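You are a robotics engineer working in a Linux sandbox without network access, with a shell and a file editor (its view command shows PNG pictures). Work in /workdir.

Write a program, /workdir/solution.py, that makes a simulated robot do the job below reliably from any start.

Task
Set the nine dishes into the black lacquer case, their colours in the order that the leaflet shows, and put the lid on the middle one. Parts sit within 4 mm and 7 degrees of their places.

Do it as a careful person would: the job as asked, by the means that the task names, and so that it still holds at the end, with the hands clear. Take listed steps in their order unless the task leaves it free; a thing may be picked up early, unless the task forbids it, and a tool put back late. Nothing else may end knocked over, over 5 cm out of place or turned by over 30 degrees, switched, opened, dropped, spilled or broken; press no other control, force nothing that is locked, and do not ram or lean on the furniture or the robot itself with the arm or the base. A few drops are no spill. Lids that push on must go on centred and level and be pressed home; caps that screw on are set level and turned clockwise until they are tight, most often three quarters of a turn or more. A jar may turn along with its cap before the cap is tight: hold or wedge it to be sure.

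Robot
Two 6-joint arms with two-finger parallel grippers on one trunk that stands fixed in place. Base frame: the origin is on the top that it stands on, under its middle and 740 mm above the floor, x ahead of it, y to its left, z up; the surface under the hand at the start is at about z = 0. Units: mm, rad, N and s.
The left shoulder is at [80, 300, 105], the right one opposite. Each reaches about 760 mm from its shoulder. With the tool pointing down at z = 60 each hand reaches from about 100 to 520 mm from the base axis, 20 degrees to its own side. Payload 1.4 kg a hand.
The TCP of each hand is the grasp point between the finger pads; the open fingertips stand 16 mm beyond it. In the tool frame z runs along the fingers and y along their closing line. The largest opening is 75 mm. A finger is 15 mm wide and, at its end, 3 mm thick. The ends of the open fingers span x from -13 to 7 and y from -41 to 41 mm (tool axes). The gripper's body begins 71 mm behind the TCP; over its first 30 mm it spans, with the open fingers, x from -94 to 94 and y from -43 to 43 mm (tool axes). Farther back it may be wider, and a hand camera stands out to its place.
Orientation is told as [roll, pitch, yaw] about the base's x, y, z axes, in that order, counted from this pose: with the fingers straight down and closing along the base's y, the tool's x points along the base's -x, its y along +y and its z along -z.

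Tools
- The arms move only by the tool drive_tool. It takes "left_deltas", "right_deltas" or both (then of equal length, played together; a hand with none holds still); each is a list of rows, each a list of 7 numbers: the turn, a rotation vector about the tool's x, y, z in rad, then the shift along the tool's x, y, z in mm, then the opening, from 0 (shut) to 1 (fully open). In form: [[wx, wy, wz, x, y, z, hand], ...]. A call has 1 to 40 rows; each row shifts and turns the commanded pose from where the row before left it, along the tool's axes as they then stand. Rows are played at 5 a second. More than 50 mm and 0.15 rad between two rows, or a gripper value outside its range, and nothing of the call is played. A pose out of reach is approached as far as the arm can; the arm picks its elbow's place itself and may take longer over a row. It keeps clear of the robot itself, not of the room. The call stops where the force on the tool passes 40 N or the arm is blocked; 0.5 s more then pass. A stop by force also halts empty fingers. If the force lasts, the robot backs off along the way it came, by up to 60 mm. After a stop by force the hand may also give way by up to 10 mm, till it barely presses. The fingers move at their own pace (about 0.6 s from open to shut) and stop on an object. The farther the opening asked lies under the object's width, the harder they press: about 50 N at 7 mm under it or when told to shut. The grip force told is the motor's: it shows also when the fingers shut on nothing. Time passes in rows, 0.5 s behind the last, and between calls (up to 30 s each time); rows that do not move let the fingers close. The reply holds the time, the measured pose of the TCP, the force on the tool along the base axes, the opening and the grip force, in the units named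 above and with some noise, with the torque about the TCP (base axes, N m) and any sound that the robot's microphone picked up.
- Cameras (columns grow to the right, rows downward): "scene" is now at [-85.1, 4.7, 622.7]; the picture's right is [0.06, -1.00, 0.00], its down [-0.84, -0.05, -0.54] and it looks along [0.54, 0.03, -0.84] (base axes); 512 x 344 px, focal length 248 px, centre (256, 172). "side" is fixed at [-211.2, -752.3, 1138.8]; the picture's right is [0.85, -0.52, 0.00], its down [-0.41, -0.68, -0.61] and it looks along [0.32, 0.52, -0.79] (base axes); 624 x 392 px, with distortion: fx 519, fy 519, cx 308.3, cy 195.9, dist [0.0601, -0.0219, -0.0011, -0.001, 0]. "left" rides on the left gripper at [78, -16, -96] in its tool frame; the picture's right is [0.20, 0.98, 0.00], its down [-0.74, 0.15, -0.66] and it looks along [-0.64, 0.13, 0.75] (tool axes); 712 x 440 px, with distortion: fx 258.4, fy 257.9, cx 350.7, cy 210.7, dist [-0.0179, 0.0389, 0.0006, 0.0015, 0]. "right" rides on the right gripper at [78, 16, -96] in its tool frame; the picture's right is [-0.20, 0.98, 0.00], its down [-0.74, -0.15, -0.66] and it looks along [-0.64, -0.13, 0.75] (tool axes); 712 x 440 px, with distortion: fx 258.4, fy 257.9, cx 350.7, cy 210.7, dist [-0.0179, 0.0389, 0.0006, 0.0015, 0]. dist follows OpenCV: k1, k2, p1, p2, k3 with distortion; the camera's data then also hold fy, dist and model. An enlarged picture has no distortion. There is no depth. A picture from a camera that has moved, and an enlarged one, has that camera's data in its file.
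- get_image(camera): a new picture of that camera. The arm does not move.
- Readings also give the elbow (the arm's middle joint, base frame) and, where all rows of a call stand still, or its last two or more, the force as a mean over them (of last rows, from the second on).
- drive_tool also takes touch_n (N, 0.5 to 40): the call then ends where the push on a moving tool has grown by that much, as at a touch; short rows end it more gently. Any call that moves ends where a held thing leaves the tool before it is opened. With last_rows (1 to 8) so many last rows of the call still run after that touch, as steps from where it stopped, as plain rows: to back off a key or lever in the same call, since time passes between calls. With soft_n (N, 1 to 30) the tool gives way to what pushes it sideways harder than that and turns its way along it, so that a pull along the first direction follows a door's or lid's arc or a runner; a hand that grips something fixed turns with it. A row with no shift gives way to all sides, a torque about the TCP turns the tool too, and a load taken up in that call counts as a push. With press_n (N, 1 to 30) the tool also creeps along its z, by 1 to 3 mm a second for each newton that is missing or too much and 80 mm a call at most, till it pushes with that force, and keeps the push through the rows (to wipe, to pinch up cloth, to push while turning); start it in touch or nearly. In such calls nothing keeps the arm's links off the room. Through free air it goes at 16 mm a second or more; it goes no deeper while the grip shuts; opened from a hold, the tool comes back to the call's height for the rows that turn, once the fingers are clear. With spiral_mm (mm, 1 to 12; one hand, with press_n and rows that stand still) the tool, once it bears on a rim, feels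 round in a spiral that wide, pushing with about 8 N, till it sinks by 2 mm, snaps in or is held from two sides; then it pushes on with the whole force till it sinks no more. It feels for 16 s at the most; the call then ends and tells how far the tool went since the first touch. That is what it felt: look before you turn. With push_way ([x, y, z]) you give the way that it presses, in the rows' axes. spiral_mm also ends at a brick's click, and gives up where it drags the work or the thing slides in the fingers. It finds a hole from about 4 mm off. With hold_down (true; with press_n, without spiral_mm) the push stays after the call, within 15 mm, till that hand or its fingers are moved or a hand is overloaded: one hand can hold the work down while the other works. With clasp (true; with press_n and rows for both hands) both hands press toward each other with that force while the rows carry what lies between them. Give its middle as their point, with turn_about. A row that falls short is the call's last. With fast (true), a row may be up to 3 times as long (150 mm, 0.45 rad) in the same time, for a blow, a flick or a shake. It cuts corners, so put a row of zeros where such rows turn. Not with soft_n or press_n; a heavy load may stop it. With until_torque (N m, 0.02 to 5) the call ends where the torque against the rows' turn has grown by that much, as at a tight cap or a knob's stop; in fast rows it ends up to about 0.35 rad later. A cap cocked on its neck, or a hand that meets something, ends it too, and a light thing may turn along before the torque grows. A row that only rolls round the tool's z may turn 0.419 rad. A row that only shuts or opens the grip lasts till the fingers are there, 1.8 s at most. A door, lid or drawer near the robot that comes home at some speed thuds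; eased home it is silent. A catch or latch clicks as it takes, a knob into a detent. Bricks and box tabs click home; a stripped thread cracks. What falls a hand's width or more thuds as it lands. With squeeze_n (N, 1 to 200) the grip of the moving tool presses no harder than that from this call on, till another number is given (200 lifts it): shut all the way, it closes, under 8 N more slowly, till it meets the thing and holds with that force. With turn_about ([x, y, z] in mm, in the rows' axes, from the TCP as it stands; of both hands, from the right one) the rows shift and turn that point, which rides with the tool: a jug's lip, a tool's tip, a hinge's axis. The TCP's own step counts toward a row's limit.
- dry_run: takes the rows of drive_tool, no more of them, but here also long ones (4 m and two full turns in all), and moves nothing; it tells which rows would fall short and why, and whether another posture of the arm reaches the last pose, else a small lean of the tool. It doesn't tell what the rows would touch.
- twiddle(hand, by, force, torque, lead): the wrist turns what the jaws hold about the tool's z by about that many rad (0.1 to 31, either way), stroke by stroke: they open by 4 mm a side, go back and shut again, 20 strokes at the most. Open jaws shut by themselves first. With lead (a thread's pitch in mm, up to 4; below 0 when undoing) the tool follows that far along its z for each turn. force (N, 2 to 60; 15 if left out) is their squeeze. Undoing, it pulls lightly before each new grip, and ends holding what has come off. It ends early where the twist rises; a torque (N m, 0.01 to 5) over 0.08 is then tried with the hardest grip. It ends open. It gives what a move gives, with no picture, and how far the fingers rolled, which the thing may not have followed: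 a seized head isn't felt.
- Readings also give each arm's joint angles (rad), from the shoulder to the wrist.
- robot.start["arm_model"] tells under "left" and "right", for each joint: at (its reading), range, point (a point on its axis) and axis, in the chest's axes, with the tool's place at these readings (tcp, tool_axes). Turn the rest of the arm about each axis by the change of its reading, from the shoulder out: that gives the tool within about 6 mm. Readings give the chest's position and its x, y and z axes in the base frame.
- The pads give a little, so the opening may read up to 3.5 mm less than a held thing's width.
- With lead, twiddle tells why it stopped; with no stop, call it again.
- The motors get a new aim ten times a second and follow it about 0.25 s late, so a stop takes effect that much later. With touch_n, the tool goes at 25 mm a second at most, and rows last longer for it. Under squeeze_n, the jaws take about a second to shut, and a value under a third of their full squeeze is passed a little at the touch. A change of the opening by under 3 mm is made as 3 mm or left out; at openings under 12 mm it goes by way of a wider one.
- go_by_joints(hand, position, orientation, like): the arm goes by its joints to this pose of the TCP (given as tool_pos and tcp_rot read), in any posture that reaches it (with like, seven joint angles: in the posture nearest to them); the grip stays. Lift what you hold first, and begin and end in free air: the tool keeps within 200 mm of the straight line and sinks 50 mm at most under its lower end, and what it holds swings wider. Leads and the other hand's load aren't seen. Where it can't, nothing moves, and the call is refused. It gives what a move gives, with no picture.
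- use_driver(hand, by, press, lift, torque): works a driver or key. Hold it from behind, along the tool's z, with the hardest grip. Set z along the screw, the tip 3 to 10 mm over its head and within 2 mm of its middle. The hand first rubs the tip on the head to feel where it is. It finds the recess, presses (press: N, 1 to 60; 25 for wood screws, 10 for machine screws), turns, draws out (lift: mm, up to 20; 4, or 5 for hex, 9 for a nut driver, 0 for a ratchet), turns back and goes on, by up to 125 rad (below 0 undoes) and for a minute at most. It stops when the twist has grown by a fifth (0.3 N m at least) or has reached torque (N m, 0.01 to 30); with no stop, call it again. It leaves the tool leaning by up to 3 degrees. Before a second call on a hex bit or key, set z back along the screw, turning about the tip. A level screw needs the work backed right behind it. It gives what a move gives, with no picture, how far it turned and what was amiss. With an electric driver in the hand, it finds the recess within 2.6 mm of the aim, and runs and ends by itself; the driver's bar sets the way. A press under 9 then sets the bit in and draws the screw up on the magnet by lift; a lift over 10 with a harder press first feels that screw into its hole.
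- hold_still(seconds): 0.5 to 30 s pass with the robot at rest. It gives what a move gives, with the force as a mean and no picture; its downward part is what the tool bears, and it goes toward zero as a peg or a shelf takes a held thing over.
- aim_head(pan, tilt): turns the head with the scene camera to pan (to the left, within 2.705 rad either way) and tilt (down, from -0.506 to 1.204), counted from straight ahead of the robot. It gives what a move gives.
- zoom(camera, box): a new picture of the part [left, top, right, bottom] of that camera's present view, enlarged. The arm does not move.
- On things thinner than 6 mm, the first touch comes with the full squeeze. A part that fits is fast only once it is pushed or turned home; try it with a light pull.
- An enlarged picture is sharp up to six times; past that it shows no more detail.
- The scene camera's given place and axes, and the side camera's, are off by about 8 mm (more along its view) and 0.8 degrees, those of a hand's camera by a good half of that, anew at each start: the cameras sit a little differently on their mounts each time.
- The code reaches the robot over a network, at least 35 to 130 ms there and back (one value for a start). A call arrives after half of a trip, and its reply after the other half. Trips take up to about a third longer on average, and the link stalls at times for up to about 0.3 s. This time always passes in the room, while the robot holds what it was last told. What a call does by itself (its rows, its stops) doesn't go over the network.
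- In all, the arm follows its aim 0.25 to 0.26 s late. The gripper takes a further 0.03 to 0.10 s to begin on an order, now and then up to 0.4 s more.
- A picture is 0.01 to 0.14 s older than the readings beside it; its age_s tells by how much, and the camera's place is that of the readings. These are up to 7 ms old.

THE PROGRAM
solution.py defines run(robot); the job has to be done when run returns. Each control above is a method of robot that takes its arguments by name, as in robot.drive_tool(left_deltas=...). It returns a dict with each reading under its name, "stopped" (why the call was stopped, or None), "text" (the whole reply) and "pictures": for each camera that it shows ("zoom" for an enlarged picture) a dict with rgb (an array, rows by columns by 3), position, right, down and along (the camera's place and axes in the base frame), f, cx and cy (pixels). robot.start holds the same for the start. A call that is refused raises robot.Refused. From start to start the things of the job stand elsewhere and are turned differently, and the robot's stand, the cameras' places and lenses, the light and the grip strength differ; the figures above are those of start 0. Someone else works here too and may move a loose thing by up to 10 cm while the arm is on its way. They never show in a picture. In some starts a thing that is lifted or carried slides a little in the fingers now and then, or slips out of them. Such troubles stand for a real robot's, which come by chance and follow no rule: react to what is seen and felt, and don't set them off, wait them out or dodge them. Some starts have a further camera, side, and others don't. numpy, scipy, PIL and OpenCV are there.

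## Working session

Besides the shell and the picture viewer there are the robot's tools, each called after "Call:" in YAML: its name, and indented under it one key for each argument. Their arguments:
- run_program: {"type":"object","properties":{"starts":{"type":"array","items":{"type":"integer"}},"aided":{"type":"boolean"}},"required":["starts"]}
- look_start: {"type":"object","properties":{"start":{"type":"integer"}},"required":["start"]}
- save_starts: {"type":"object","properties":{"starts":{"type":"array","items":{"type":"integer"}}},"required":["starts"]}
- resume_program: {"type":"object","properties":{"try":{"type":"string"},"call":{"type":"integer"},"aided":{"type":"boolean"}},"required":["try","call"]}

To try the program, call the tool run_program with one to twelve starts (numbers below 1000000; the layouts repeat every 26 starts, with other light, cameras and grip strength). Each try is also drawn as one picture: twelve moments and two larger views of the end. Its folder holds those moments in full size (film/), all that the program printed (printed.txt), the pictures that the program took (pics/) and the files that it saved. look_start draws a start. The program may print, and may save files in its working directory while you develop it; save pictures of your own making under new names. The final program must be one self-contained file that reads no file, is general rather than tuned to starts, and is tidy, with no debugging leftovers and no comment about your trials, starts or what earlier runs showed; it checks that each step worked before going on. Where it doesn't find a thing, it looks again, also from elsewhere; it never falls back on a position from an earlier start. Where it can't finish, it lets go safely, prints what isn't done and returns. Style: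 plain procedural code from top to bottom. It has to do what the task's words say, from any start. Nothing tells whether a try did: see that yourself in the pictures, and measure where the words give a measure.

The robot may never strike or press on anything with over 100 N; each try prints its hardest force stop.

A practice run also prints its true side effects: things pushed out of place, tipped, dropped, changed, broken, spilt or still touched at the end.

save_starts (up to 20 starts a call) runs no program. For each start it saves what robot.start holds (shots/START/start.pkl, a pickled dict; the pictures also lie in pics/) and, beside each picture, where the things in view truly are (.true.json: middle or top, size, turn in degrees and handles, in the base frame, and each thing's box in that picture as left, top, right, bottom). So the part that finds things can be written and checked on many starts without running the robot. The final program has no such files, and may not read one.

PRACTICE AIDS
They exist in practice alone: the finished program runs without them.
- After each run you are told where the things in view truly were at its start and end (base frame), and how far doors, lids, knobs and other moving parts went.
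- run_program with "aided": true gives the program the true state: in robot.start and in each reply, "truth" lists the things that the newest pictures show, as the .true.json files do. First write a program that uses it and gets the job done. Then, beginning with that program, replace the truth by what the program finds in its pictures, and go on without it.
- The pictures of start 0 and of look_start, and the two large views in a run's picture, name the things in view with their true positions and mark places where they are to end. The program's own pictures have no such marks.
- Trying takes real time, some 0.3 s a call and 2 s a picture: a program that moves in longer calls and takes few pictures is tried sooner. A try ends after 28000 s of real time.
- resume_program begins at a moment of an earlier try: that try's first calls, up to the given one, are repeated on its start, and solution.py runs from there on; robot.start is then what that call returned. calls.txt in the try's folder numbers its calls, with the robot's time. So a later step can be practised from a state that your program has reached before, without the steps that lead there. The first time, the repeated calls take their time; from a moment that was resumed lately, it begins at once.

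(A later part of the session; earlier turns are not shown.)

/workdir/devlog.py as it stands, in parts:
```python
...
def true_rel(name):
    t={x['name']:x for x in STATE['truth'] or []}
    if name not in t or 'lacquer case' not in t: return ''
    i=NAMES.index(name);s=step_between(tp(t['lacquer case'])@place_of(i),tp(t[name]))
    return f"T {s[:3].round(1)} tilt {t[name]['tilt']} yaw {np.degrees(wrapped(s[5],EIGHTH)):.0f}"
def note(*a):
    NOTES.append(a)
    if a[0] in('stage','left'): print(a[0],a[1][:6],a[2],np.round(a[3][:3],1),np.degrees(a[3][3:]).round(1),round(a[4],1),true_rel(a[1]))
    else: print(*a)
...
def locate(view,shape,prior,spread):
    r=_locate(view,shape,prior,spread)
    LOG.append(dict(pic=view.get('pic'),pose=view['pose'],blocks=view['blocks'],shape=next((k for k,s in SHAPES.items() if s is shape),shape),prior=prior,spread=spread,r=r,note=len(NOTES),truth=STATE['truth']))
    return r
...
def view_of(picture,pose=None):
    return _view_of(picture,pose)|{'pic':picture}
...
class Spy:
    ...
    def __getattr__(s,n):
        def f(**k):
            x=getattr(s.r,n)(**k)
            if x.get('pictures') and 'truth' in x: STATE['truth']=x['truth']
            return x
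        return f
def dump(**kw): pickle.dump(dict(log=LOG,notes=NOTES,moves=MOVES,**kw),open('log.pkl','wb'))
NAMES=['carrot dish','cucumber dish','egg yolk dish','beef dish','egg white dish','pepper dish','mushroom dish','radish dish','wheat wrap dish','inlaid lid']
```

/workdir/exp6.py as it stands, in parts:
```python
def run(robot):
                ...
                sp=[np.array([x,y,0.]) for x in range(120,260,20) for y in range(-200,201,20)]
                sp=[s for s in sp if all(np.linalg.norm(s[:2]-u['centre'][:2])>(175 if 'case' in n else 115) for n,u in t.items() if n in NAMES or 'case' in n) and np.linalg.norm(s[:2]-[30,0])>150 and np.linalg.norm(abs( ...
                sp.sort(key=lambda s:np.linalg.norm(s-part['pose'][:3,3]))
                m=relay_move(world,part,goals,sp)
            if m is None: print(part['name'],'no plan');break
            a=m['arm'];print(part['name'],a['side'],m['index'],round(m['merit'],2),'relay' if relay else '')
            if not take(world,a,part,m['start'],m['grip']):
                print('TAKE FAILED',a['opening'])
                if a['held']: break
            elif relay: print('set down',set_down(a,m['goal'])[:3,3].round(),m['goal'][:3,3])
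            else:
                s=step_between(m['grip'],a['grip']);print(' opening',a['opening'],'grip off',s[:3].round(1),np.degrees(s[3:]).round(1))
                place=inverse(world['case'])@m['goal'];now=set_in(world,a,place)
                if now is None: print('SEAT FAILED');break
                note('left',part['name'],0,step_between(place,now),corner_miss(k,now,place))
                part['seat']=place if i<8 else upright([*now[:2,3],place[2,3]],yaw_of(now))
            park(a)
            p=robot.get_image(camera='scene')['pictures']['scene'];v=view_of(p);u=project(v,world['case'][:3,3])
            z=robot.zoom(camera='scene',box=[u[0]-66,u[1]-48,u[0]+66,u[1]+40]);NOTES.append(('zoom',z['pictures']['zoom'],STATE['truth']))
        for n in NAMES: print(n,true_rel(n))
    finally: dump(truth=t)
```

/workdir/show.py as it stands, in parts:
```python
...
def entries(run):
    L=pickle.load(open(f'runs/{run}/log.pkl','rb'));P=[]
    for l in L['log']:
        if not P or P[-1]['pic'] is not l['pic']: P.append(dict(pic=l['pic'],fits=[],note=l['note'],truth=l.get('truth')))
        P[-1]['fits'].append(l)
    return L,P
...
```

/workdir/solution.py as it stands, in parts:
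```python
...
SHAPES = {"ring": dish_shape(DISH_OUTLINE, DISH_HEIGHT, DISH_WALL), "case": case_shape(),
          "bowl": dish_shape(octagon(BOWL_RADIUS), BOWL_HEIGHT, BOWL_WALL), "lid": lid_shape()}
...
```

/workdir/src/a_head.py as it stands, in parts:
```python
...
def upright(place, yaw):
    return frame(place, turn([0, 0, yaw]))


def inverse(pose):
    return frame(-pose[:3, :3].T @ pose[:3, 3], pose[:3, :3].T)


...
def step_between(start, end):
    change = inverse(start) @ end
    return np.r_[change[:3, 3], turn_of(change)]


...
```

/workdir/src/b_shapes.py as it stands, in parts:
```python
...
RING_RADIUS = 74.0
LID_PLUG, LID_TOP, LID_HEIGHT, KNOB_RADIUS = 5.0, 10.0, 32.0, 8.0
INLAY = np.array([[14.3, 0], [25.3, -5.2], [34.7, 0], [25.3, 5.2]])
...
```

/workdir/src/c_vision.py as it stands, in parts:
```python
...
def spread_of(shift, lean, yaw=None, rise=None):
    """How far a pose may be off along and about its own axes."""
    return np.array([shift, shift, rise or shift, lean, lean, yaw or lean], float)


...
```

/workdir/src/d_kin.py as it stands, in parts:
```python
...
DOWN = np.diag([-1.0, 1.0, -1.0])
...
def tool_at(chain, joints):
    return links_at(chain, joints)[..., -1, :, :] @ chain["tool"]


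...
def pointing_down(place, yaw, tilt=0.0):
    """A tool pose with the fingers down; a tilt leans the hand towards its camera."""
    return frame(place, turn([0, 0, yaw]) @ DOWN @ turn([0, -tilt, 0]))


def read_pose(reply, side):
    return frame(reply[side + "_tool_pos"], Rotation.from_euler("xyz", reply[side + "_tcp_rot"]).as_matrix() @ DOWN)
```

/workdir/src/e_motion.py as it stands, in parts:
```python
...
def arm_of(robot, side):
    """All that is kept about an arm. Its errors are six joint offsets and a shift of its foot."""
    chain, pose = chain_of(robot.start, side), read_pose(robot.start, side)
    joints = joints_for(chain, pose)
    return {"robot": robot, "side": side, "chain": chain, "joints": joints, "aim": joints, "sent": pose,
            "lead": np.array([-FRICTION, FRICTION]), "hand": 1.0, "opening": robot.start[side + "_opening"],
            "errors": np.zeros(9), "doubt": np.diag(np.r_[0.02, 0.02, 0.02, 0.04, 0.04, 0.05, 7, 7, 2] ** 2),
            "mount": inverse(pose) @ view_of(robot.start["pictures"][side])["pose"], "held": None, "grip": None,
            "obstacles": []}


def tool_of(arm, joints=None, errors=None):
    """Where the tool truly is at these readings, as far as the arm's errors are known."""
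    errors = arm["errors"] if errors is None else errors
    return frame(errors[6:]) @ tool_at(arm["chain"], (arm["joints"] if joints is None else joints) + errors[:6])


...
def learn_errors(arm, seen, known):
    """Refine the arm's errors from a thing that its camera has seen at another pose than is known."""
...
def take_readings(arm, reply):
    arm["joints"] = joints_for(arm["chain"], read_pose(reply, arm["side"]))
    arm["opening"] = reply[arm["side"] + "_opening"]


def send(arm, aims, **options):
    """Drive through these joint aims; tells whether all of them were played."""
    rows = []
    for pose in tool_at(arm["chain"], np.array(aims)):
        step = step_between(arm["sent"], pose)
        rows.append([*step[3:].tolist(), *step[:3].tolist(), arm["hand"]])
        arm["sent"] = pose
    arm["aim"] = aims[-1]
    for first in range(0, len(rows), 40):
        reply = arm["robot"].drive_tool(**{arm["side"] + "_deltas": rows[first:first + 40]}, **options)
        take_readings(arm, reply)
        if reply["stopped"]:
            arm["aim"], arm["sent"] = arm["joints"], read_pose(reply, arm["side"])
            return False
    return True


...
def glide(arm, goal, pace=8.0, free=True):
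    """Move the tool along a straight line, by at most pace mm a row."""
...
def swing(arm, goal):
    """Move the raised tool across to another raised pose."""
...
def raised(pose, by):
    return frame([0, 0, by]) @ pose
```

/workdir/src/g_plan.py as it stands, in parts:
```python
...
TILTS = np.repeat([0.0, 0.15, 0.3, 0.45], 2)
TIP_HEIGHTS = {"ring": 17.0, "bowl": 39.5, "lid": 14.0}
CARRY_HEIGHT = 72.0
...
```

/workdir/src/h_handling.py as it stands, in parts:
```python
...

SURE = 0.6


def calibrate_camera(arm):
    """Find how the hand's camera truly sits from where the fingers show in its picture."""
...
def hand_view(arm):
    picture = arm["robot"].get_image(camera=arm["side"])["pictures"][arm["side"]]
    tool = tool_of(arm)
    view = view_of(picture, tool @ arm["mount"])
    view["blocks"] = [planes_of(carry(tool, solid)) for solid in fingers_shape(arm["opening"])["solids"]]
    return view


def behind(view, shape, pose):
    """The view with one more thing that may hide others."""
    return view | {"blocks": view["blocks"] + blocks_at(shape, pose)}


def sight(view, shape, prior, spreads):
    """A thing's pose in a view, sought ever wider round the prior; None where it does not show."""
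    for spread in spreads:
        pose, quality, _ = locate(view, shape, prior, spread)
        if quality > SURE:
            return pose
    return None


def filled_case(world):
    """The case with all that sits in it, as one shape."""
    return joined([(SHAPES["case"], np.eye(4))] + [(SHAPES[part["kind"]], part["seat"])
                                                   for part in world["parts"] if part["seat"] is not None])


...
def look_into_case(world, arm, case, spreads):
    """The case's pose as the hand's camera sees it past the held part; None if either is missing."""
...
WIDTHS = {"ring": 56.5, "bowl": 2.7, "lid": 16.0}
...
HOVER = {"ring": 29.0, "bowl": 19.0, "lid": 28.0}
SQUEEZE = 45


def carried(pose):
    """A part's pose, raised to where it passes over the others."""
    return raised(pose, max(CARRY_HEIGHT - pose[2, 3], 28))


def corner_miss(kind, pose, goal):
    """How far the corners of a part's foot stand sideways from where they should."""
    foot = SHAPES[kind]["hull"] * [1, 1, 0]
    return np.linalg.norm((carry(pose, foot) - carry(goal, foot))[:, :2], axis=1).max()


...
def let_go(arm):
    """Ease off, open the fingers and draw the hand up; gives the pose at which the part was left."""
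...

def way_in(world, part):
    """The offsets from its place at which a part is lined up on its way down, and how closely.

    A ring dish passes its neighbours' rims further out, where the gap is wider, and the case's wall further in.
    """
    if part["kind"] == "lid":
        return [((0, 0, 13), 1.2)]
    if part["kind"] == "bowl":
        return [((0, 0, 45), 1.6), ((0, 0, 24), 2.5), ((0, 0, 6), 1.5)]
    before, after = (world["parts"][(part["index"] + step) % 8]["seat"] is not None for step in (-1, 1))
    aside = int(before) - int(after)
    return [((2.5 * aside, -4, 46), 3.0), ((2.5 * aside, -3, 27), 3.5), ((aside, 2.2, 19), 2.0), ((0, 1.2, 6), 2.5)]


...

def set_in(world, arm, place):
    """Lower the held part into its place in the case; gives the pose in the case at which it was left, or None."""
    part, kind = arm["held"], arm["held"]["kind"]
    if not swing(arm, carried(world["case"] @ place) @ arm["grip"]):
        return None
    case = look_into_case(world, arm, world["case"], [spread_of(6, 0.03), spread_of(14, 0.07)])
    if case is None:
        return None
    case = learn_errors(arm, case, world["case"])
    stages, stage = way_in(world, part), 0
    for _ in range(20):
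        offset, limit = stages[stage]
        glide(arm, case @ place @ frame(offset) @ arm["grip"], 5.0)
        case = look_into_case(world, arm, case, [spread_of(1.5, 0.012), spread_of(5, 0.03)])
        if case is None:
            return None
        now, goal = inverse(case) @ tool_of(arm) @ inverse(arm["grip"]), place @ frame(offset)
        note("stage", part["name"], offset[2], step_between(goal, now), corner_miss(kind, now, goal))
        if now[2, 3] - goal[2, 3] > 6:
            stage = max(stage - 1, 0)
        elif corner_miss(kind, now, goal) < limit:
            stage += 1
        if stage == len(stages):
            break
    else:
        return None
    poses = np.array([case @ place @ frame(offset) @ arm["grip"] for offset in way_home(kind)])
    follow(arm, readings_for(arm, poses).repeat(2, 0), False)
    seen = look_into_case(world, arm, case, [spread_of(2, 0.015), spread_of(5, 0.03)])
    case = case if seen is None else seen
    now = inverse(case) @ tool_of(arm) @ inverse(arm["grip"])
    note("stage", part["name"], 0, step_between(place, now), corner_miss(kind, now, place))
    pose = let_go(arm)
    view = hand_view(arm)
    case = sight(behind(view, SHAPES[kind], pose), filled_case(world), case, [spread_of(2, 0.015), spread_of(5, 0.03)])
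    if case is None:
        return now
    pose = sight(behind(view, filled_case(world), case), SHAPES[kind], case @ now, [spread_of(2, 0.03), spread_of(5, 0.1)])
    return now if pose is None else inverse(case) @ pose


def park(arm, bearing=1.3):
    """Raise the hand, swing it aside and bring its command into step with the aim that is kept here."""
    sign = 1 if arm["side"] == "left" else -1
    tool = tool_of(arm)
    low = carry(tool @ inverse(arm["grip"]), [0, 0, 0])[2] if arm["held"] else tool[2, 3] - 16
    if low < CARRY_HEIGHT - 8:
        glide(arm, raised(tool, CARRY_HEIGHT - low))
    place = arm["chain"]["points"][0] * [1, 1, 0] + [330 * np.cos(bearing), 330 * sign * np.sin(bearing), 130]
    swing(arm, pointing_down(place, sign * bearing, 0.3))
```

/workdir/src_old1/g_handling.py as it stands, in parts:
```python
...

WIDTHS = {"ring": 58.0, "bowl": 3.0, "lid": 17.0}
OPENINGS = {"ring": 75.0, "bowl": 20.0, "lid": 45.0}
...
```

View /workdir/m1.png

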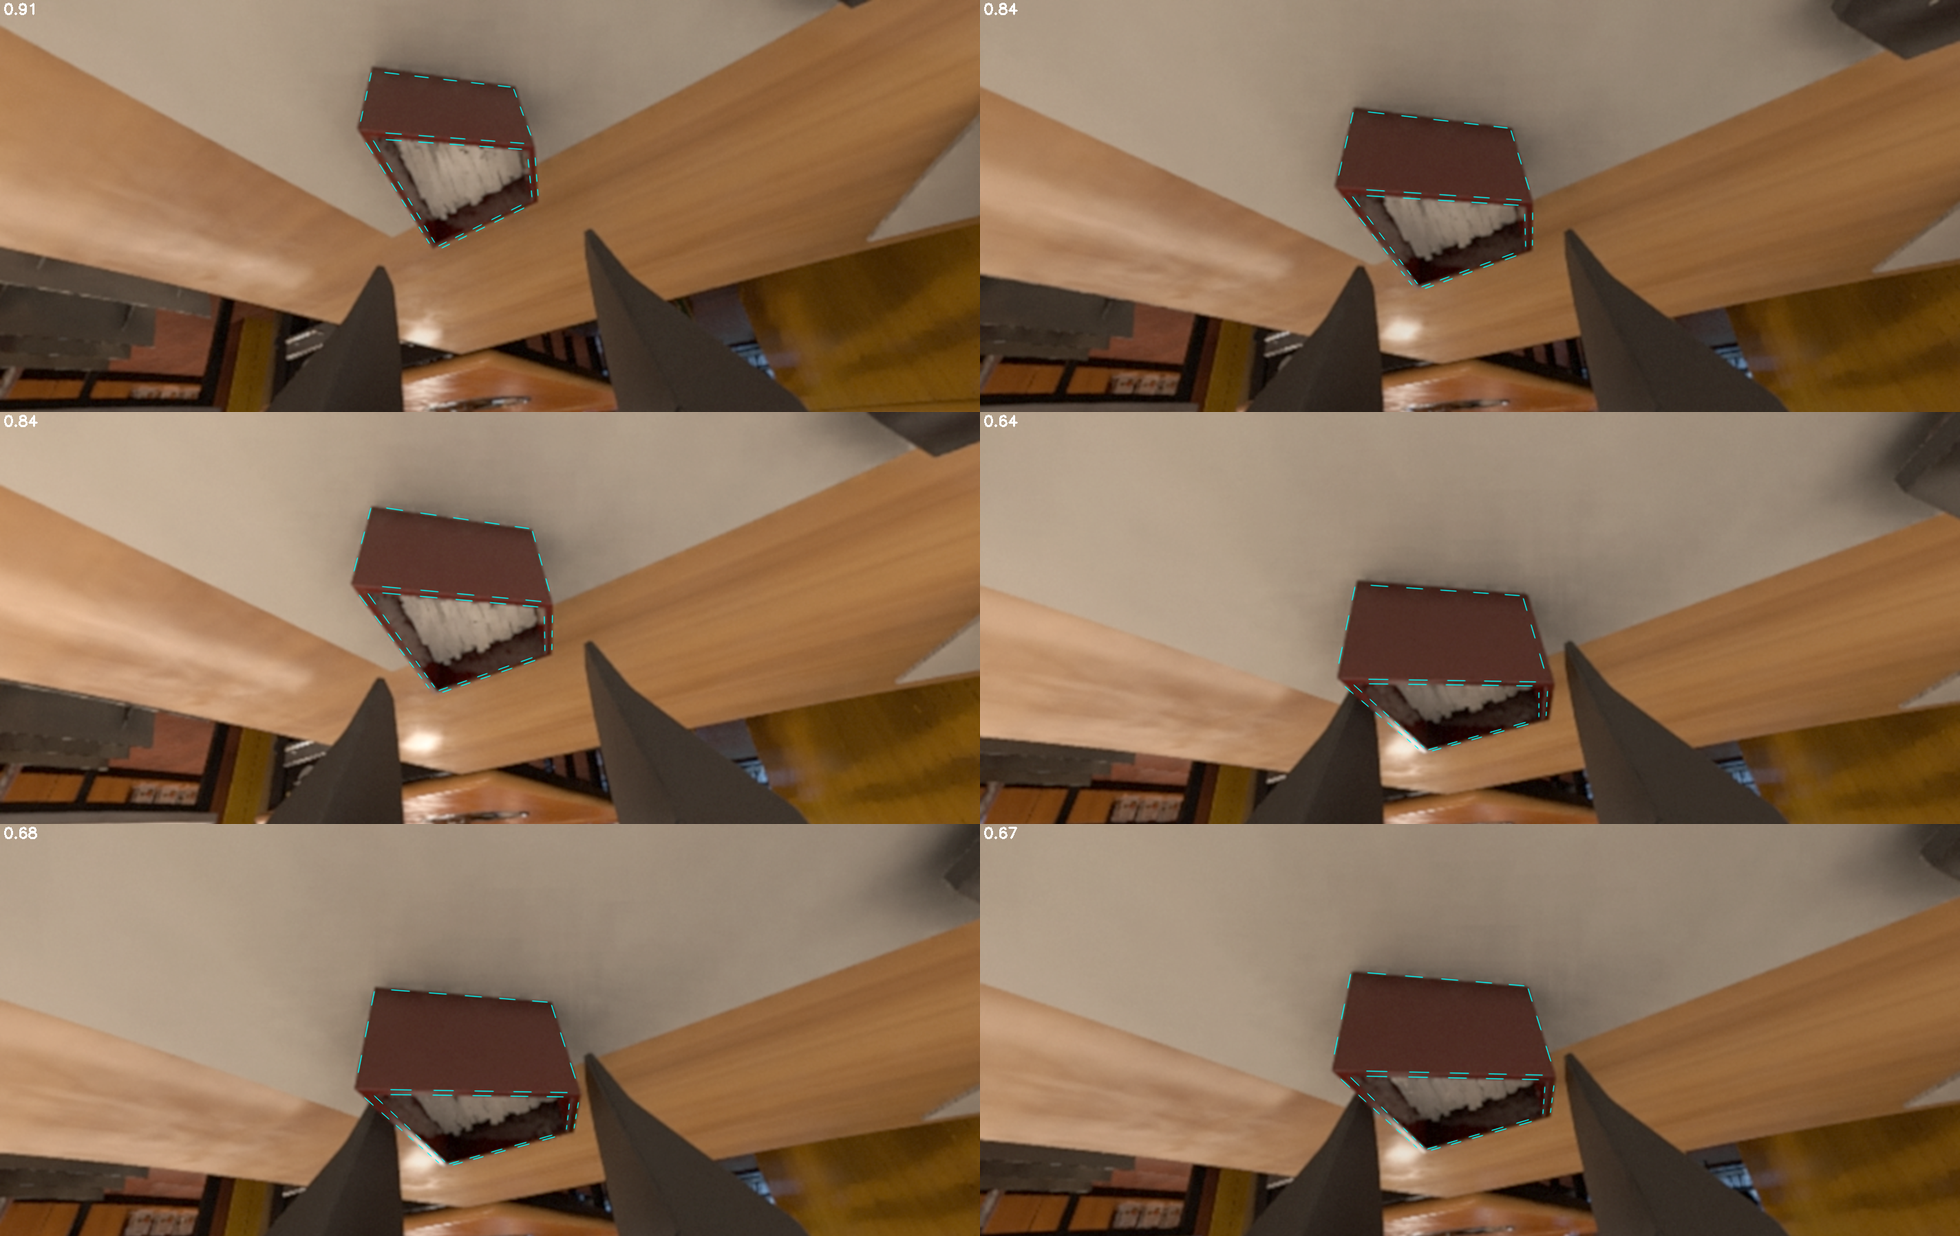

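```bash
cd /workdir; cat > t15.py <<'E'
from show import *
rng=np.random.default_rng(0);T=[];F=[]
for run in('010_start0','010_start9','010_start12','010_start3'):
    L,P=entries(run)
    for i,p in enumerate(P[:40] if '3' in run[-1] else P):
        l=p['fits'][0]
        if l['shape']=='ring' and l['spread'][0]>=3:
            v=view_of(l['pic'],l['pose']);v['blocks']=l['blocks']
            r=locate(v,SHAPES['ring'],l['prior'],l['spread']);T.append((round(r[1],2),round(l['r'][1],2),run[4:],i))
            a=rng.uniform(0,6.3);d=rng.uniform(25,80)
            for sp in (spread_of(3,.03),spread_of(16,.12)):
                w=locate(v,SHAPES['ring'],l['prior']@upright([d*np.cos(a),d*np.sin(a),0],rng.normal()*.3),sp)
                if np.linalg.norm(step_between(w[0],r[0])[:3])>6: F.append((round(w[1],2),sp[0],round(d)))
print([(float(a),float(b),c,d) for a,b,c,d in sorted(T)[:14]],np.median([t[0] for t in T]))
for s in(3,16): print(s,np.percentile([f[0] for f in F if f[1]==s],[50,90,97,100]))
E
python3 t15.py
```

```text
[(0.2, 0.18, 'start12', 31), (0.59, 0.51, 'start3', 37), (0.59, 0.56, 'start3', 10), (0.59, 0.56, 'start3', 34), (0.6, 0.53, 'start3', 4), (0.6, 0.56, 'start3', 7), (0.6, 0.56, 'start9', 4), (0.6, 0.57, 'start3', 19), (0.6, 0.57, 'start3', 22), (0.61, 0.54, 'start3', 13), (0.61, 0.54, 'start3', 25), (0.61, 0.54, 'start3', 28), (0.61, 0.58, 'start3', 16), (0.63, 0.6, 'start3', 31)] 0.85
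3 [0.22   0.34   0.3901 0.48  ]
16 [0.27   0.586  0.6688 0.81  ]
```

```bash
cd /workdir; python3 - <<'E'
s=open('src/b_shapes.py').read()
s=s.replace('= 5.0, 10.0, 32.0, 8.0','= 7.0, 12.0, 32.0, 8.0')
open('src/b_shapes.py','w').write(s)
s=open('src/g_plan.py').read()
s=s.replace('"lid": 14.0','"lid": 17.0')
open('src/g_plan.py','w').write(s)
s=open('src/e_motion.py').read()
s=s.replace('''            arm["aim"], arm["sent"] = arm["joints"], read_pose(reply, arm["side"])
            return False
    return True
''','''            arm["aim"], arm["sent"], arm["adrift"] = arm["joints"], read_pose(reply, arm["side"]), True
            return False
    return True


def regain_aim(arm):
    """After a stop the commanded pose is not known; a small move by the joints sets it anew."""
    pose = tool_at(arm["chain"], arm["joints"])
    angles = Rotation.from_matrix(pose[:3, :3] @ DOWN).as_euler("xyz")
    try:
        reply = arm["robot"].go_by_joints(hand=arm["side"], position=pose[:3, 3].tolist(), orientation=angles.tolist(),
                                          like=np.insert(arm["joints"], 2, 0).tolist())
    except arm["robot"].Refused:
        return
    arm["aim"], arm["sent"], arm["adrift"] = arm["joints"], pose, bool(reply["stopped"])
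    take_readings(arm, reply)
''').replace('"obstacles": []}','"adrift": False, "obstacles": []}')
open('src/e_motion.py','w').write(s)
s=open('src/h_handling.py').read()
s=s.replace('SURE = 0.6\n\n\n','').replace('if quality > SURE:','if quality > 0.47 + 0.014 * spread[0]:')
a=s.index('def way_in');b=s.index('def park')
s=s[:a]+'''def set_in(world, arm, place):
    """Lower the held part into its place, lining it up on the way; gives the pose in the case where it is left, or None."""
    part, kind = arm["held"], arm["held"]["kind"]
    if not swing(arm, carried(world["case"] @ place) @ arm["grip"]):
        return None
    case = look_into_case(world, arm, world["case"], [spread_of(6, 0.03), spread_of(14, 0.07)])
    if case is None:
        return None
    case = learn_errors(arm, case, world["case"])
    stage, last = 0, len(STAGES[kind]) - 1
    for attempt in range(24):
        above, limit = STAGES[kind][stage]
        glide(arm, case @ raised(place, above) @ arm["grip"], 5.0, stage < last)
        case = look_into_case(world, arm, case, [spread_of(1.5, 0.012), spread_of(5, 0.03)])
        if case is None:
            return None
        now = inverse(case) @ tool_of(arm) @ inverse(arm["grip"])
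        note("stage", part["name"], above, step_between(place, now), corner_miss(kind, now, place))
        lined_up = corner_miss(kind, now, place) < limit * (1 + attempt / 20)
        height = now[2, 3] - place[2, 3]
        if stage == last and lined_up and height < 2 + attempt / 15:
            break
        if stage == last or height > above + 6:
            stage = max(stage - 1, 0)
        elif lined_up:
            stage += 1
    else:
        return None
    pose = let_go(arm)
    view = hand_view(arm)
    case = sight(behind(view, SHAPES[kind], pose), filled_case(world), case, [spread_of(2, 0.015), spread_of(5, 0.03)])
    if case is None:
        return now
    pose = sight(behind(view, filled_case(world), case), SHAPES[kind], case @ now, [spread_of(2, 0.03), spread_of(5, 0.1)])
    return now if pose is None else inverse(case) @ pose


'''+s[b:]
s=s.replace('SQUEEZE = 45\n','''STAGES = {"ring": [(46, 2.6), (19, 2.2), (7, 1.5), (-2, 1.7)], "bowl": [(46, 2.6), (22, 2.4), (7, 1.3), (-2, 1.5)],
          "lid": [(13, 1.2), (-4, 2.0)]}
SQUEEZE = 45
''')
s=s.replace('''    swing(arm, pointing_down(place, sign * bearing, 0.3))
''','''    swing(arm, pointing_down(place, sign * bearing, 0.3))
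    if arm["adrift"]:
        regain_aim(arm)
''')
open('src/h_handling.py','w').write(s)
s=open('devlog.py').read()
s=s.replace('''            return x
''','''            if x.get('stopped'): print('STOP',n,x['stopped'])
            return x
''')
open('devlog.py','w').write(s)
s=open('exp6.py').read()
s=s.replace("if a['held']: break","part['failed'].append((a['side'],m['index']))\n                if a['held']: let_go(a)")
s=s.replace("if now is None: print('SEAT FAILED');break","if now is None:\n                    print('SEAT FAILED',a['opening'])\n                    if a['opening']>.5*WIDTHS[k]: break\n                    a['held']=None;park(a);continue")
s=s.replace("for n in NAMES: print(n,true_rel(n))","print('\\n'*3)\n        for n in NAMES: print(n,true_rel(n),' '*120)")
open('exp6.py','w').write(s)
E
./build.sh src/{a_head,b_shapes,c_vision,d_kin,e_motion,g_plan,h_handling}.py devlog.py exp6.py; python3 -c "import solution"
```

```text
(no output)
```

Call:
run_program:
  starts: [9,3,12,21]
  aided: true

```text
start 9: the program ran to its end; ended at 513 s after 297 calls; force stops 0; side effects: nine mushroom is still touched; picture: runs/011_start9/film.png
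truly, at the start (base frame, mm): lacquer case middle [377.0, 21.0, 9.0], turned -89.0 degrees; carrot dish middle [229.0, -201.0, 26.0], turned 1.0 degrees; cucumber dish middle [291.0, 204.0, 26.0], turned -81.0 degrees; egg yolk dish middle [292.0, 476.0, 26.0], turned -14.0 degrees; beef dish middle [268.0, -295.0, 26.0], turned 86.0 degrees; egg white dish middle [375.0, -363.0, 26.0], turned -23.0 degrees; pepper dish middle [290.0, 314.0, 26.0], turned 96.0 degrees; mushroom dish middle [208.0, -405.0, 26.0], turned 96.0 degrees; radish dish middle [426.0, 458.0, 26.0], turned 81.0 degrees; wheat wrap dish middle [391.0, 199.0, 32.0], turned -170.0 degrees; inlaid lid middle [373.0, -205.0, 24.0], turned -102.0 degrees; dish board middle [337.0, 315.0, 4.0], turned -89.0 degrees; dish board middle [315.0, -295.0, 4.0], turned -90.0 degrees; nine dishes leaflet middle [619.0, 58.0, 133.0], turned -90.0 degrees
truly, at the end (base frame, mm): lacquer case middle [377.0, 21.0, 9.0], turned -89.0 degrees; carrot dish middle [303.0, 21.0, 24.0], turned -90.0 degrees; cucumber dish middle [323.0, -28.0, 26.0], turned -45.0 degrees; egg yolk dish middle [373.0, -52.0, 26.0], turned -1.0 degrees; beef dish middle [426.0, -32.0, 26.0], turned 46.0 degrees; egg white dish middle [452.0, 19.0, 26.0], turned 90.0 degrees; pepper dish middle [429.0, 73.0, 24.0], turned 134.0 degrees; mushroom dish middle [380.0, 92.0, 30.0], turned 178.0 degrees; radish dish middle [426.0, 458.0, 26.0], turned 81.0 degrees; wheat wrap dish middle [391.0, 199.0, 32.0], turned -170.0 degrees; inlaid lid middle [373.0, -205.0, 24.0], turned -102.0 degrees; dish board middle [337.0, 315.0, 4.0], turned -89.0 degrees; nine dishes leaflet middle [619.0, 58.0, 133.0], turned -90.0 degrees; dish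 board middle [315.0, -295.0, 4.0], turned -90.0 degrees
 tilt 3 yaw -2
stage mushro 7 [ 1.8 -1.4  3.6] [ 0.6 -0.4 -0.2] 2.4 T [-0.3  2.   3. ] tilt 3 yaw -3
stage mushro -2 [ 1.4 -1.5  3.5] [-1.2  0.5  0.1] 2.1 T [-1.3  2.   2. ] tilt 2 yaw -2
stage mushro 7 [-1.5 -0.   6. ] [ 0.3  0.2 -0.1] 1.5 T [-3.2  3.   5. ] tilt 3 yaw -2
stage mushro -2 [-1.2 -1.1  4.6] [-0.7  0.6  0.5] 2.0 T [-4.3  2.1  3. ] tilt 2 yaw -2
stage mushro 7 [-0.7 -1.3  5.5] [ 0.  -0.3 -0.2] 1.7 T [-3.3  2.   5. ] tilt 2 yaw -2
stage mushro -2 [-2.2 -2.   3.7] [-0.9  0.5 -0. ] 3.0 T [-4.3  1.1  3. ] tilt 2 yaw -2
stage mushro 7 [-0.9  0.2  6.3] [ 0.2 -0.2 -0.4] 1.2 T [-3.2  3.   6. ] tilt 3 yaw -3
stage mushro -2 [-2.4 -0.3  3.7] [-1.   0.9  0.1] 2.5 T [-4.3  2.1  3. ] tilt 2 yaw -2
stage mushro 7 [-2.3 -0.4  8.7] [ 0.1  0.5 -0.8] 2.9 T [-4.2  3.1  6. ] tilt 3 yaw -3
SEAT FAILED 56.2




carrot dish T [-1.3  0.   0. ] tilt 0 yaw -1                                                                                                                         
cucumber dish T [-4.8  1.2  2. ] tilt 3 yaw -1                                                                                                                         
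egg yolk dish T [-5.3  1.1  2. ] tilt 3 yaw -2                                                                                                                         
beef dish T [-4.1  1.9  2. ] tilt 3 yaw -0                                                                                                                         
egg white dish T [-3.3 -1.   2. ] tilt 3 yaw -1                                                                                                                         
pepper dish T [-1.3  0.5  0. ] tilt 0 yaw -2                                                                                                                         
mushroom dish T [-4.2  3.1  6. ] tilt 3 yaw -3                                                                                                                         
radish dish T [-348.4 -194.3    2. ] tilt 0 yaw -10                                                                                                                         
wheat wrap dish T [-177.7   17.1    2. ] tilt 0 yaw 9                                                                                                                         
inlaid lid T [225.9  -7.9 -39. ] tilt 0 yaw -13

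start 3: the program ran to its end; ended at 618 s after 334 calls; force stops 0; side effects: none; picture: runs/011_start3/film.png
truly, at the start (base frame, mm): lacquer case middle [269.0, 8.0, 9.0], turned -90.0 degrees; carrot dish middle [218.0, -185.0, 26.0], turned -96.0 degrees; cucumber dish middle [220.0, 202.0, 26.0], turned -85.0 degrees; egg yolk dish middle [191.0, 487.0, 24.0], turned 166.0 degrees; beef dish middle [218.0, -295.0, 26.0], turned 86.0 degrees; egg white dish middle [337.0, -333.0, 26.0], turned 107.0 degrees; pepper dish middle [225.0, 312.0, 26.0], turned 92.0 degrees; mushroom dish middle [197.0, -442.0, 26.0], turned 83.0 degrees; radish dish middle [379.0, 385.0, 26.0], turned -48.0 degrees; wheat wrap dish middle [338.0, 200.0, 32.0], turned -171.0 degrees; inlaid lid middle [323.0, -205.0, 24.0], turned -102.0 degrees; dish board middle [272.0, 310.0, 4.0], turned -93.0 degrees; dish board middle [265.0, -295.0, 4.0], turned -90.0 degrees; nine dishes leaflet middle [524.0, 35.0, 133.0], turned -95.0 degrees
truly, at the end (base frame, mm): lacquer case middle [269.0, 8.0, 9.0], turned -90.0 degrees; carrot dish middle [196.0, 6.0, 24.0], turned -89.0 degrees; cucumber dish middle [216.0, -44.0, 24.0], turned -44.0 degrees; egg yolk dish middle [269.0, -66.0, 24.0], turned 0.0 degrees; beef dish middle [320.0, -45.0, 26.0], turned 45.0 degrees; egg white dish middle [343.0, 7.0, 24.0], turned 90.0 degrees; pepper dish middle [321.0, 60.0, 24.0], turned 134.0 degrees; mushroom dish middle [267.0, 81.0, 24.0], turned -180.0 degrees; radish dish middle [217.0, 60.0, 24.0], turned -135.0 degrees; wheat wrap dish middle [268.0, 7.0, 30.0], turned -179.0 degrees; inlaid lid middle [267.0, 7.0, 63.0], turned -89.0 degrees; dish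 board middle [272.0, 310.0, 4.0], turned -93.0 degrees; dish board middle [265.0, -295.0, 4.0], turned -90.0 degrees
1 20. ] [ 0.5 -0.4  0.6] 2.7 T [-0. -3. 21.] tilt 2 yaw 1
stage wheat  7 [-1.7  1.9  7.2] [ 0.6 -0.2 -0.3] 2.8 T [-0. -4.  8.] tilt 2 yaw 0
stage wheat  7 [-0.7  1.9  4.6] [ 0.4  0.  -0.1] 2.1 T [-0. -3.  5.] tilt 2 yaw 1
stage wheat  7 [0.4 1.  8. ] [-0.4 -0.5 -0.3] 1.3 T [-0. -1.  9.] tilt 1 yaw 1
stage wheat  -2 [-0.1 -1.   0.3] [0.  0.7 0.3] 1.2 T [1. 0. 1.] tilt 2 yaw 1
left wheat  0 [-1.2  0.1  0.6] [-0.  -0.2  1.3] 2.2 T [ 1. -1.  0.] tilt 0 yaw 1
inlaid lid right 2 0.27 
 opening 16.2 grip off [-0.8  0.4 -0.1] [ 0.3 -0.6 -0.2]
stage inlaid 13 [ 0.7  2.3 11. ] [-0.3 -0.2  0.3] 2.7 T [-1. -3. 12.] tilt 1 yaw 1
stage inlaid 13 [ 0.9  0.5 12.3] [-0.4 -0.1  0.2] 1.2 T [-0. -2. 13.] tilt 1 yaw 1
stage inlaid -4 [0.5 0.3 0.1] [-0.6  0.4  0.1] 0.6 T [ 1. -2.  1.] tilt 1 yaw 1
left inlaid 0 [ 0.9  0.1 -1.2] [0.  0.3 0.1] 0.9 T [ 1. -2.  0.] tilt 0 yaw 1




carrot dish T [2. 1. 0.] tilt 0 yaw 1                                                                                                                         
cucumber dish T [-0.7 -0.2  0. ] tilt 0 yaw 1                                                                                                                         
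egg yolk dish T [0. 0. 0.] tilt 0 yaw 0                                                                                                                         
beef dish T [-1.4  0.5  2. ] tilt 3 yaw 0                                                                                                                         
egg white dish T [-1.  0.  0.] tilt 0 yaw 0                                                                                                                         
pepper dish T [0.  0.5 0. ] tilt 0 yaw -1                                                                                                                         
mushroom dish T [2. 1. 0.] tilt 0 yaw 0                                                                                                                         
radish dish T [-0.   0.5  0. ] tilt 0 yaw 0                                                                                                                         
wheat wrap dish T [ 1. -1.  0.] tilt 0 yaw 1                                                                                                                         
inlaid lid T [ 1. -2.  0.] tilt 0 yaw 1

start 12: the program ran to its end; ended at 615 s after 342 calls; force stops 0; side effects: none; picture: runs/011_start12/film.png
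truly, at the start (base frame, mm): lacquer case middle [333.0, 42.0, 9.0], turned -92.0 degrees; carrot dish middle [223.0, -171.0, 26.0], turned 104.0 degrees; cucumber dish middle [277.0, 236.0, 26.0], turned -80.0 degrees; egg yolk dish middle [206.0, 449.0, 25.0], turned -28.0 degrees; beef dish middle [276.0, -310.0, 26.0], turned 85.0 degrees; egg white dish middle [373.0, -343.0, 26.0], turned -38.0 degrees; pepper dish middle [273.0, 346.0, 26.0], turned 97.0 degrees; mushroom dish middle [220.0, -439.0, 26.0], turned 84.0 degrees; radish dish middle [315.0, 470.0, 26.0], turned 100.0 degrees; wheat wrap dish middle [378.0, 301.0, 32.0], turned -68.0 degrees; inlaid lid middle [382.0, -222.0, 24.0], turned -103.0 degrees; dish board middle [323.0, -311.0, 4.0], turned -91.0 degrees; dish board middle [320.0, 348.0, 4.0], turned -88.0 degrees; nine dishes leaflet middle [600.0, 58.0, 133.0], turned -90.0 degrees
truly, at the end (base frame, mm): lacquer case middle [333.0, 42.0, 9.0], turned -92.0 degrees; carrot dish middle [259.0, 43.0, 24.0], turned -91.0 degrees; cucumber dish middle [280.0, -9.0, 24.0], turned -46.0 degrees; egg yolk dish middle [330.0, -32.0, 24.0], turned -2.0 degrees; beef dish middle [382.0, -14.0, 24.0], turned 43.0 degrees; egg white dish middle [407.0, 37.0, 26.0], turned 88.0 degrees; pepper dish middle [385.0, 93.0, 24.0], turned 133.0 degrees; mushroom dish middle [334.0, 115.0, 24.0], turned 178.0 degrees; radish dish middle [284.0, 97.0, 24.0], turned -137.0 degrees; wheat wrap dish middle [330.0, 42.0, 30.0], turned -92.0 degrees; inlaid lid middle [330.0, 43.0, 63.0], turned -93.0 degrees; dish board middle [320.0, 348.0, 4.0], turned -88.0 degrees; dish board middle [323.0, -311.0, 4.0], turned -91.0 degrees
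 0 [-1.9  0.1  1.3] [ 0.2 -0.6 -0. ] 1.9 T [ 1.1 -2.   0. ] tilt 0 yaw 0
inlaid lid right 4 0.24 
 opening 16.0 grip off [ 0.3  0.4 -0.4] [ 0.1 -0.5  0.1]
stage inlaid 13 [-3.3  1.7 12.1] [-0.8  0.9  0. ] 3.7 T [ 1.2 -6.  13. ] tilt 1 yaw -1
stage inlaid 13 [-2.1 -0.1 11. ] [-0.   0.2  0.1] 2.2 T [ 1.1 -4.  11. ] tilt 1 yaw -1
stage inlaid 13 [-1.4 -0.6 15.3] [ 0.   0.5 -0.1] 1.6 T [ 1.1 -3.  16. ] tilt 1 yaw -1
stage inlaid 13 [-1.4 -2.5 11.4] [0.3 0.1 0.2] 3.0 T [ 2.1 -2.9 12. ] tilt 1 yaw -1
stage inlaid 13 [ 0.  -2.3 13.3] [ 0.2  0.1 -0.2] 2.5 T [ 1.1 -2.  14. ] tilt 1 yaw -1
stage inlaid 13 [ 0.6  0.9 13.4] [-0.7 -0.4 -0.3] 1.3 T [-0.9 -3.  14. ] tilt 1 yaw -1
stage inlaid -4 [ 1.1 -0.2 -0.3] [ 0.3  0.3 -1.1] 2.0 T [-0.9 -3.   0. ] tilt 0 yaw -1
left inlaid 0 [ 1.7 -0.3 -0.6] [ 1.4  0.6 -0.9] 2.5 T [-0.9 -3.   0. ] tilt 0 yaw -1




carrot dish T [1.6 0.  0. ] tilt 0 yaw 1                                                                                                                         
cucumber dish T [1.2 0.5 0. ] tilt 0 yaw 1                                                                                                                         
egg yolk dish T [-0.4 -0.1  0. ] tilt 0 yaw 0                                                                                                                         
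beef dish T [-2.4 -0.4  0. ] tilt 0 yaw 0                                                                                                                         
egg white dish T [-2.4 -0.1  2. ] tilt 3 yaw 0                                                                                                                         
pepper dish T [1.8 1.2 0. ] tilt 0 yaw -0                                                                                                                         
mushroom dish T [1.5 1.  0. ] tilt 0 yaw 0                                                                                                                         
radish dish T [-1.7  0.4  0. ] tilt 0 yaw 0                                                                                                                         
wheat wrap dish T [ 0.1 -3.   0. ] tilt 0 yaw 0                                                                                                                         
inlaid lid T [-0.9 -3.   0. ] tilt 0 yaw -1

start 21: the program ran to its end; ended at 875 s after 489 calls; force stops 0; side effects: none; picture: runs/011_start21/film.png
truly, at the start (base frame, mm): lacquer case middle [364.0, 67.0, 9.0], turned -84.0 degrees; carrot dish middle [209.0, -191.0, 23.0], turned 39.0 degrees; cucumber dish middle [268.0, 255.0, 26.0], turned -82.0 degrees; egg yolk dish middle [224.0, 474.0, 26.0], turned -97.0 degrees; beef dish middle [293.0, -317.0, 26.0], turned -74.0 degrees; egg white dish middle [385.0, -296.0, 26.0], turned 101.0 degrees; pepper dish middle [271.0, 355.0, 26.0], turned 18.0 degrees; mushroom dish middle [305.0, -414.0, 25.0], turned -6.0 degrees; radish dish middle [332.0, 453.0, 26.0], turned 83.0 degrees; wheat wrap dish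 middle [396.0, 286.0, 32.0], turned 145.0 degrees; inlaid lid middle [389.0, -156.0, 24.0], turned -101.0 degrees; dish board middle [333.0, -247.0, 4.0], turned -89.0 degrees; dish board middle [315.0, 365.0, 4.0], turned -90.0 degrees; nine dishes leaflet middle [616.0, 34.0, 133.0], turned -94.0 degrees
truly, at the end (base frame, mm): lacquer case middle [364.0, 68.0, 9.0], turned -84.0 degrees; carrot dish middle [291.0, 55.0, 26.0], turned -84.0 degrees; cucumber dish middle [318.0, 9.0, 24.0], turned -38.0 degrees; egg yolk dish middle [371.0, -6.0, 24.0], turned 7.0 degrees; beef dish middle [421.0, 21.0, 24.0], turned 52.0 degrees; egg white dish middle [437.0, 81.0, 26.0], turned 96.0 degrees; pepper dish middle [408.0, 127.0, 24.0], turned 141.0 degrees; mushroom dish middle [354.0, 142.0, 24.0], turned -174.0 degrees; radish dish middle [306.0, 115.0, 24.0], turned -128.0 degrees; wheat wrap dish middle [363.0, 67.0, 30.0], turned 141.0 degrees; inlaid lid middle [364.0, 66.0, 63.0], turned -84.0 degrees; dish board middle [315.0, 365.0, 4.0], turned -90.0 degrees; dish board middle [333.0, -247.0, 4.0], turned -89.0 degrees
wheat  7 [-1.  -0.2  5.8] [-0.1  0.4  0.1] 1.1 T [-1.3 -2.9  7. ] tilt 1 yaw 1
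stage wheat  -2 [ 0.5 -0.1 -1. ] [-0.2 -0.2  0.1] 0.6 T [-1.1 -0.9  0. ] tilt 0 yaw 1
left wheat  0 [ 1.2 -0.8 -0.1] [ 0.1 -1.2  0.2] 1.6 T [-0.1 -1.   0. ] tilt 0 yaw 1
inlaid lid right 4 0.24 
 opening 16.3 grip off [-1.3  0.5 -0.6] [-0.1 -0.5 -0.2]
stage inlaid 13 [-1.9  1.1 10.5] [-0.3 -0.1  0.5] 2.6 T [ 1.8 -2.2 11. ] tilt 1 yaw 1
stage inlaid 13 [ 0.5  2.  13.2] [-0.4  0.2 -0.1] 2.2 T [-0.1 -1.  14. ] tilt 0 yaw 1
stage inlaid 13 [ 1.   0.4 11.1] [ 0.  -0.  -0.3] 1.3 T [ 1.1  0.9 11. ] tilt 1 yaw 0
stage inlaid 13 [-0.8 -0.  12.2] [ 0.5 -0.1  0.4] 1.1 T [ 2.  -0.2 13. ] tilt 0 yaw 1
stage inlaid -4 [-0.2 -0.3 -0.5] [ 0.3 -0.3  0.1] 0.4 T [ 2.  -0.2  0. ] tilt 0 yaw 0
left inlaid 0 [ 0.   0.1 -0.6] [ 0.5  0.8 -0.1] 0.2 T [ 2.  -0.2  0. ] tilt 0 yaw 0




carrot dish T [5.3 0.  2. ] tilt 3 yaw 0                                                                                                                         
cucumber dish T [ 1.4 -0.8  0. ] tilt 0 yaw 1                                                                                                                         
egg yolk dish T [-0.8 -0.3  0. ] tilt 0 yaw 1                                                                                                                         
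beef dish T [-0.7  0.1  0. ] tilt 0 yaw 1                                                                                                                         
egg white dish T [5.3 0.  2. ] tilt 3 yaw 0                                                                                                                         
pepper dish T [2.9 0.5 0. ] tilt 0 yaw 0                                                                                                                         
mushroom dish T [ 2.2 -0.6  0. ] tilt 0 yaw 0                                                                                                                         
radish dish T [-0.  -0.7  0. ] tilt 0 yaw 1                                                                                                                         
wheat wrap dish T [ 0.9 -1.1  0. ] tilt 0 yaw 0                                                                                                                         
inlaid lid T [ 2.  -0.2  0. ] tilt 0 yaw 0
```

```bash
cd /workdir; for s in 9 21; do grep -v "^stage.* \(46\|19\|7\) " runs/011_start$s/printed.txt | cut -c1-110 | head -34; done; python3 show.py 011_start9 | sed -n 17,32p
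```

```text
carrot dish right 0 0.3 relay
set down [ 140. -120.    3.] [ 140. -120.    0.]
carrot dish right 3 0.2 
 opening 56.2 grip off [-0.9  0.1  3.7] [ 1.2 -0.2 -0.3]
stage carrot -2 [-0.9 -0.8  1. ] [0.1 0.2 0. ] 1.2 T [-0.3 -0.   2. ] tilt 1 yaw 0
left carrot 0 [-0.1 -0.9 -0.4] [ 0.4  0.1 -1. ] 1.7 T [-0.3 -0.   0. ] tilt 0 yaw 0
cucumber dish left 4 0.24 
 opening 56.5 grip off [-0.2 -0.1 -1.4] [-1.3  0.1  0.6]
stage cucumb -2 [-1.1  0.2  1. ] [0.1 0.1 0.2] 1.2 T [-4.8  1.2  2. ] tilt 2 yaw 0
left cucumb 0 [-2.2  0.7  0.4] [1.2 1.3 0.4] 2.5 T [-4.8  1.2  2. ] tilt 3 yaw 0
egg yolk dish left 6 0.21 
 opening 56.2 grip off [ 0.4 -0.5  1.5] [0.4 0.5 0. ]
stage egg yo -2 [ 1.  -1.3  0.5] [-0.3 -0.3  0.7] 2.3 T [-1.3  0.   0. ] tilt 1 yaw 0
stage egg yo -2 [ 4.3 -1.5 -1.7] [ 0.3 -0.5  1.5] 5.8 T [-1.3  0.   0. ] tilt 1 yaw -1
stage egg yo -2 [ 0.1 -1.3  1.1] [-0.2 -0.1  0.2] 1.4 T [-5.3  1.1  3. ] tilt 1 yaw -2
left egg yo 0 [-1.5 -1.  -0.9] [ 1.6  2.  -0. ] 1.8 T [-5.3  1.1  2. ] tilt 3 yaw -2
beef dish right 4 0.23 
 opening 56.5 grip off [-0.2  0.3  0.1] [-0.2  0.9  0.5]
stage beef d -2 [-0.9  1.4 -0.6] [ 0.1 -0.1  0.1] 1.7 T [-3.4  2.6  3. ] tilt 1 yaw -0
left beef d 0 [-1.9  1.2 -1.3] [1.1 1.3 0.3] 2.4 T [-4.1  1.9  2. ] tilt 3 yaw -0
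egg white dish right 6 0.11 
 opening 56.2 grip off [0.5 0.3 1. ] [ 0.2 -0.4 -0.2]
stage egg wh -2 [ 0.8 -1.4  2.3] [0.1 1.1 0.6] 2.1 T [-3.3  0.   3. ] tilt 2 yaw -1
left egg wh 0 [-1.  -0.8  1.3] [0.6 1.5 0.4] 1.5 T [-3.3 -1.   2. ] tilt 3 yaw -1
pepper dish left 5 0.24 
 opening 56.5 grip off [ 0.3 -0.3  0.8] [-0.1  0.6 -0.3]
stage pepper -2 [-1.   0.1 -0.9] [ 0.1  0.3 -0.1] 1.1 T [3.  1.8 4. ] tilt 1 yaw 0
left pepper 0 [ 1.6  2.  -2.5] [ 1.4 -1.2 -0.5] 2.8 T [2.3 2.5 2. ] tilt 3 yaw 0
mushroom dish right 7 0.17 
 opening 56.5 grip off [-0.2  0.1  0.2] [ 1.5 -0.3 -0.2]
stage mushro -2 [ 1.4 -0.5  4.8] [-1.   1.2 -0.7] 1.9 T [-0.2  3.   1. ] tilt 1 yaw -3
stage mushro -2 [1.  0.4 2.6] [ 0.6 -1.5  0.3] 1.2 T [-1.3  2.   2. ] tilt 3 yaw -2
stage mushro -2 [ 0.6 -1.4  3.2] [-0.4 -0.6 -0.1] 1.6 T [-1.3  2.   1. ] tilt 2 yaw -1
stage mushro -2 [ 3.3 -1.5  4.3] [-0.8  0.2  1.4] 4.7 T [-1.3  2.   2. ] tilt 2 yaw -1
carrot dish right 0 0.3 relay
set down [240. -81.   3.] [240. -80.   0.]
carrot dish right 3 0.27 
 opening 56.4 grip off [-0.2  0.3  0.3] [-0.5  0.1 -0. ]
stage carrot -2 [0.4 0.5 0.2] [ 0.   0.  -0.4] 0.8 T [3.3 0.3 3. ] tilt 2 yaw 0
left carrot 0 [3.2 0.8 0.2] [ 1.2 -1.1 -0.2] 3.4 T [4.4 1.1 2. ] tilt 3 yaw 0
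cucumber dish left 2 0.27 
 opening 55.9 grip off [ 1.3 -0.4  3.8] [ 1.2  0.6 -0.1]
stage cucumb -2 [-0.3  2.4 -0.4] [0.2 0.3 0.3] 2.6 T [1.5 0.6 1. ] tilt 1 yaw 2
stage cucumb -2 [ 0.   1.9 -0.6] [ 0.4  0.  -0.1] 2.0 T [1.5 0.6 2. ] tilt 1 yaw 1
left cucumb 0 [-0.8  1.6 -0.8] [ 0.7 -0.5  0.2] 1.8 T [ 0.8 -0.   0. ] tilt 0 yaw 1
egg yolk dish left 1 0.3 relay
set down [239. 199.   7.] [240. 200.   0.]
egg yolk dish right 6 0.21 
 opening 56.4 grip off [1.9 0.3 0.6] [ 0.1 -0.3  0.1]
stage egg yo -2 [-0.7 -0.5  0.4] [ 0.1  0.1 -0.1] 1.0 T [-0.8 -0.3  0. ] tilt 0 yaw 1
left egg yo 0 [-1.5 -0.   0.2] [-0.1  0.1 -0.2] 1.6 T [-0.8 -0.3  0. ] tilt 0 yaw 1
beef dish right 4 0.24 
 opening 56.6 grip off [-0.7  0.4 -2.8] [-1.  -0.4  0.4]
stage beef d -2 [ 1.4 -0.8  0.3] [-0.1 -0.4  0.3] 1.8 T [0.1 0.8 1. ] tilt 1 yaw 1
left beef d 0 [ 0.7 -0.5 -0.7] [0.  0.1 0.7] 1.5 T [0.1 0.8 0. ] tilt 0 yaw 1
egg white dish right 0 0.3 relay
set down [ 240. -198.    8.] [ 240. -200.    0.]
egg white dish left 7 0.21 
 opening 56.4 grip off [ 1.5 -0.4  0.5] [-0.  -0.3 -0.2]
stage egg wh -2 [ 1.3 -0.6  1.1] [-0.4 -0.3  0.2] 1.6 T [4.3 0.1 2. ] tilt 3 yaw 1
left egg wh 0 [2.7 0.7 1.2] [-0.  -0.5  0.1] 2.9 T [5.5 2.  2. ] tilt 3 yaw 1
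pepper dish left 0 0.3 relay
set down [239. 200.   7.] [240. 200.   0.]
pepper dish left 3 0.23 
 opening 56.2 grip off [-0.7 -0.3  2. ] [ 0.7 -0.  -0.1]
stage pepper -2 [ 0.9 -0.3 -1.6] [ 0.1 -0.2  0.4] 1.3 T [2.9 0.5 0. ] tilt 0 yaw 0
left pepper 0 [ 1.5  0.2 -1.4] [-0.1 -0.2 -0.4] 1.8 T [2.9 0.5 0. ] tilt 0 yaw 0
mushroom dish right 0 0.3 relay
16 x0.86 r0.56 r0.56 r0.56 ('carrot', -2)
17 x0.89 r0.83 ('carrot', 0)
18 r0.92 ('cucumb', 46)
19 r0.92 ('cucumb', 46)
20 r0.91 ('cucumb', 46)
21 r0.75 ('cucumb', 46)
22 r0.75 ('cucumb', 46)
23 r0.77 ('cucumb', 46)
24 r0.67 r0.65 r0.65 ('cucumb', 46)
25 x0.92 r0.55 r0.72 r0.72 ('cucumb', 46)
26 x0.86 r0.72 r0.72 r0.71 ('cucumb', 46)
27 x0.88 r0.71 r0.70 r0.70 ('cucumb', 46)
28 x0.85 r0.67 r0.67 r0.67 ('cucumb', 19)
29 x0.87 r0.68 r0.68 r0.68 ('cucumb', 19)
30 x0.86 r0.63 r0.63 r0.62 ('cucumb', 7)
31 x0.89 r0.61 r0.61 r0.61 ('cucumb', -2)
```

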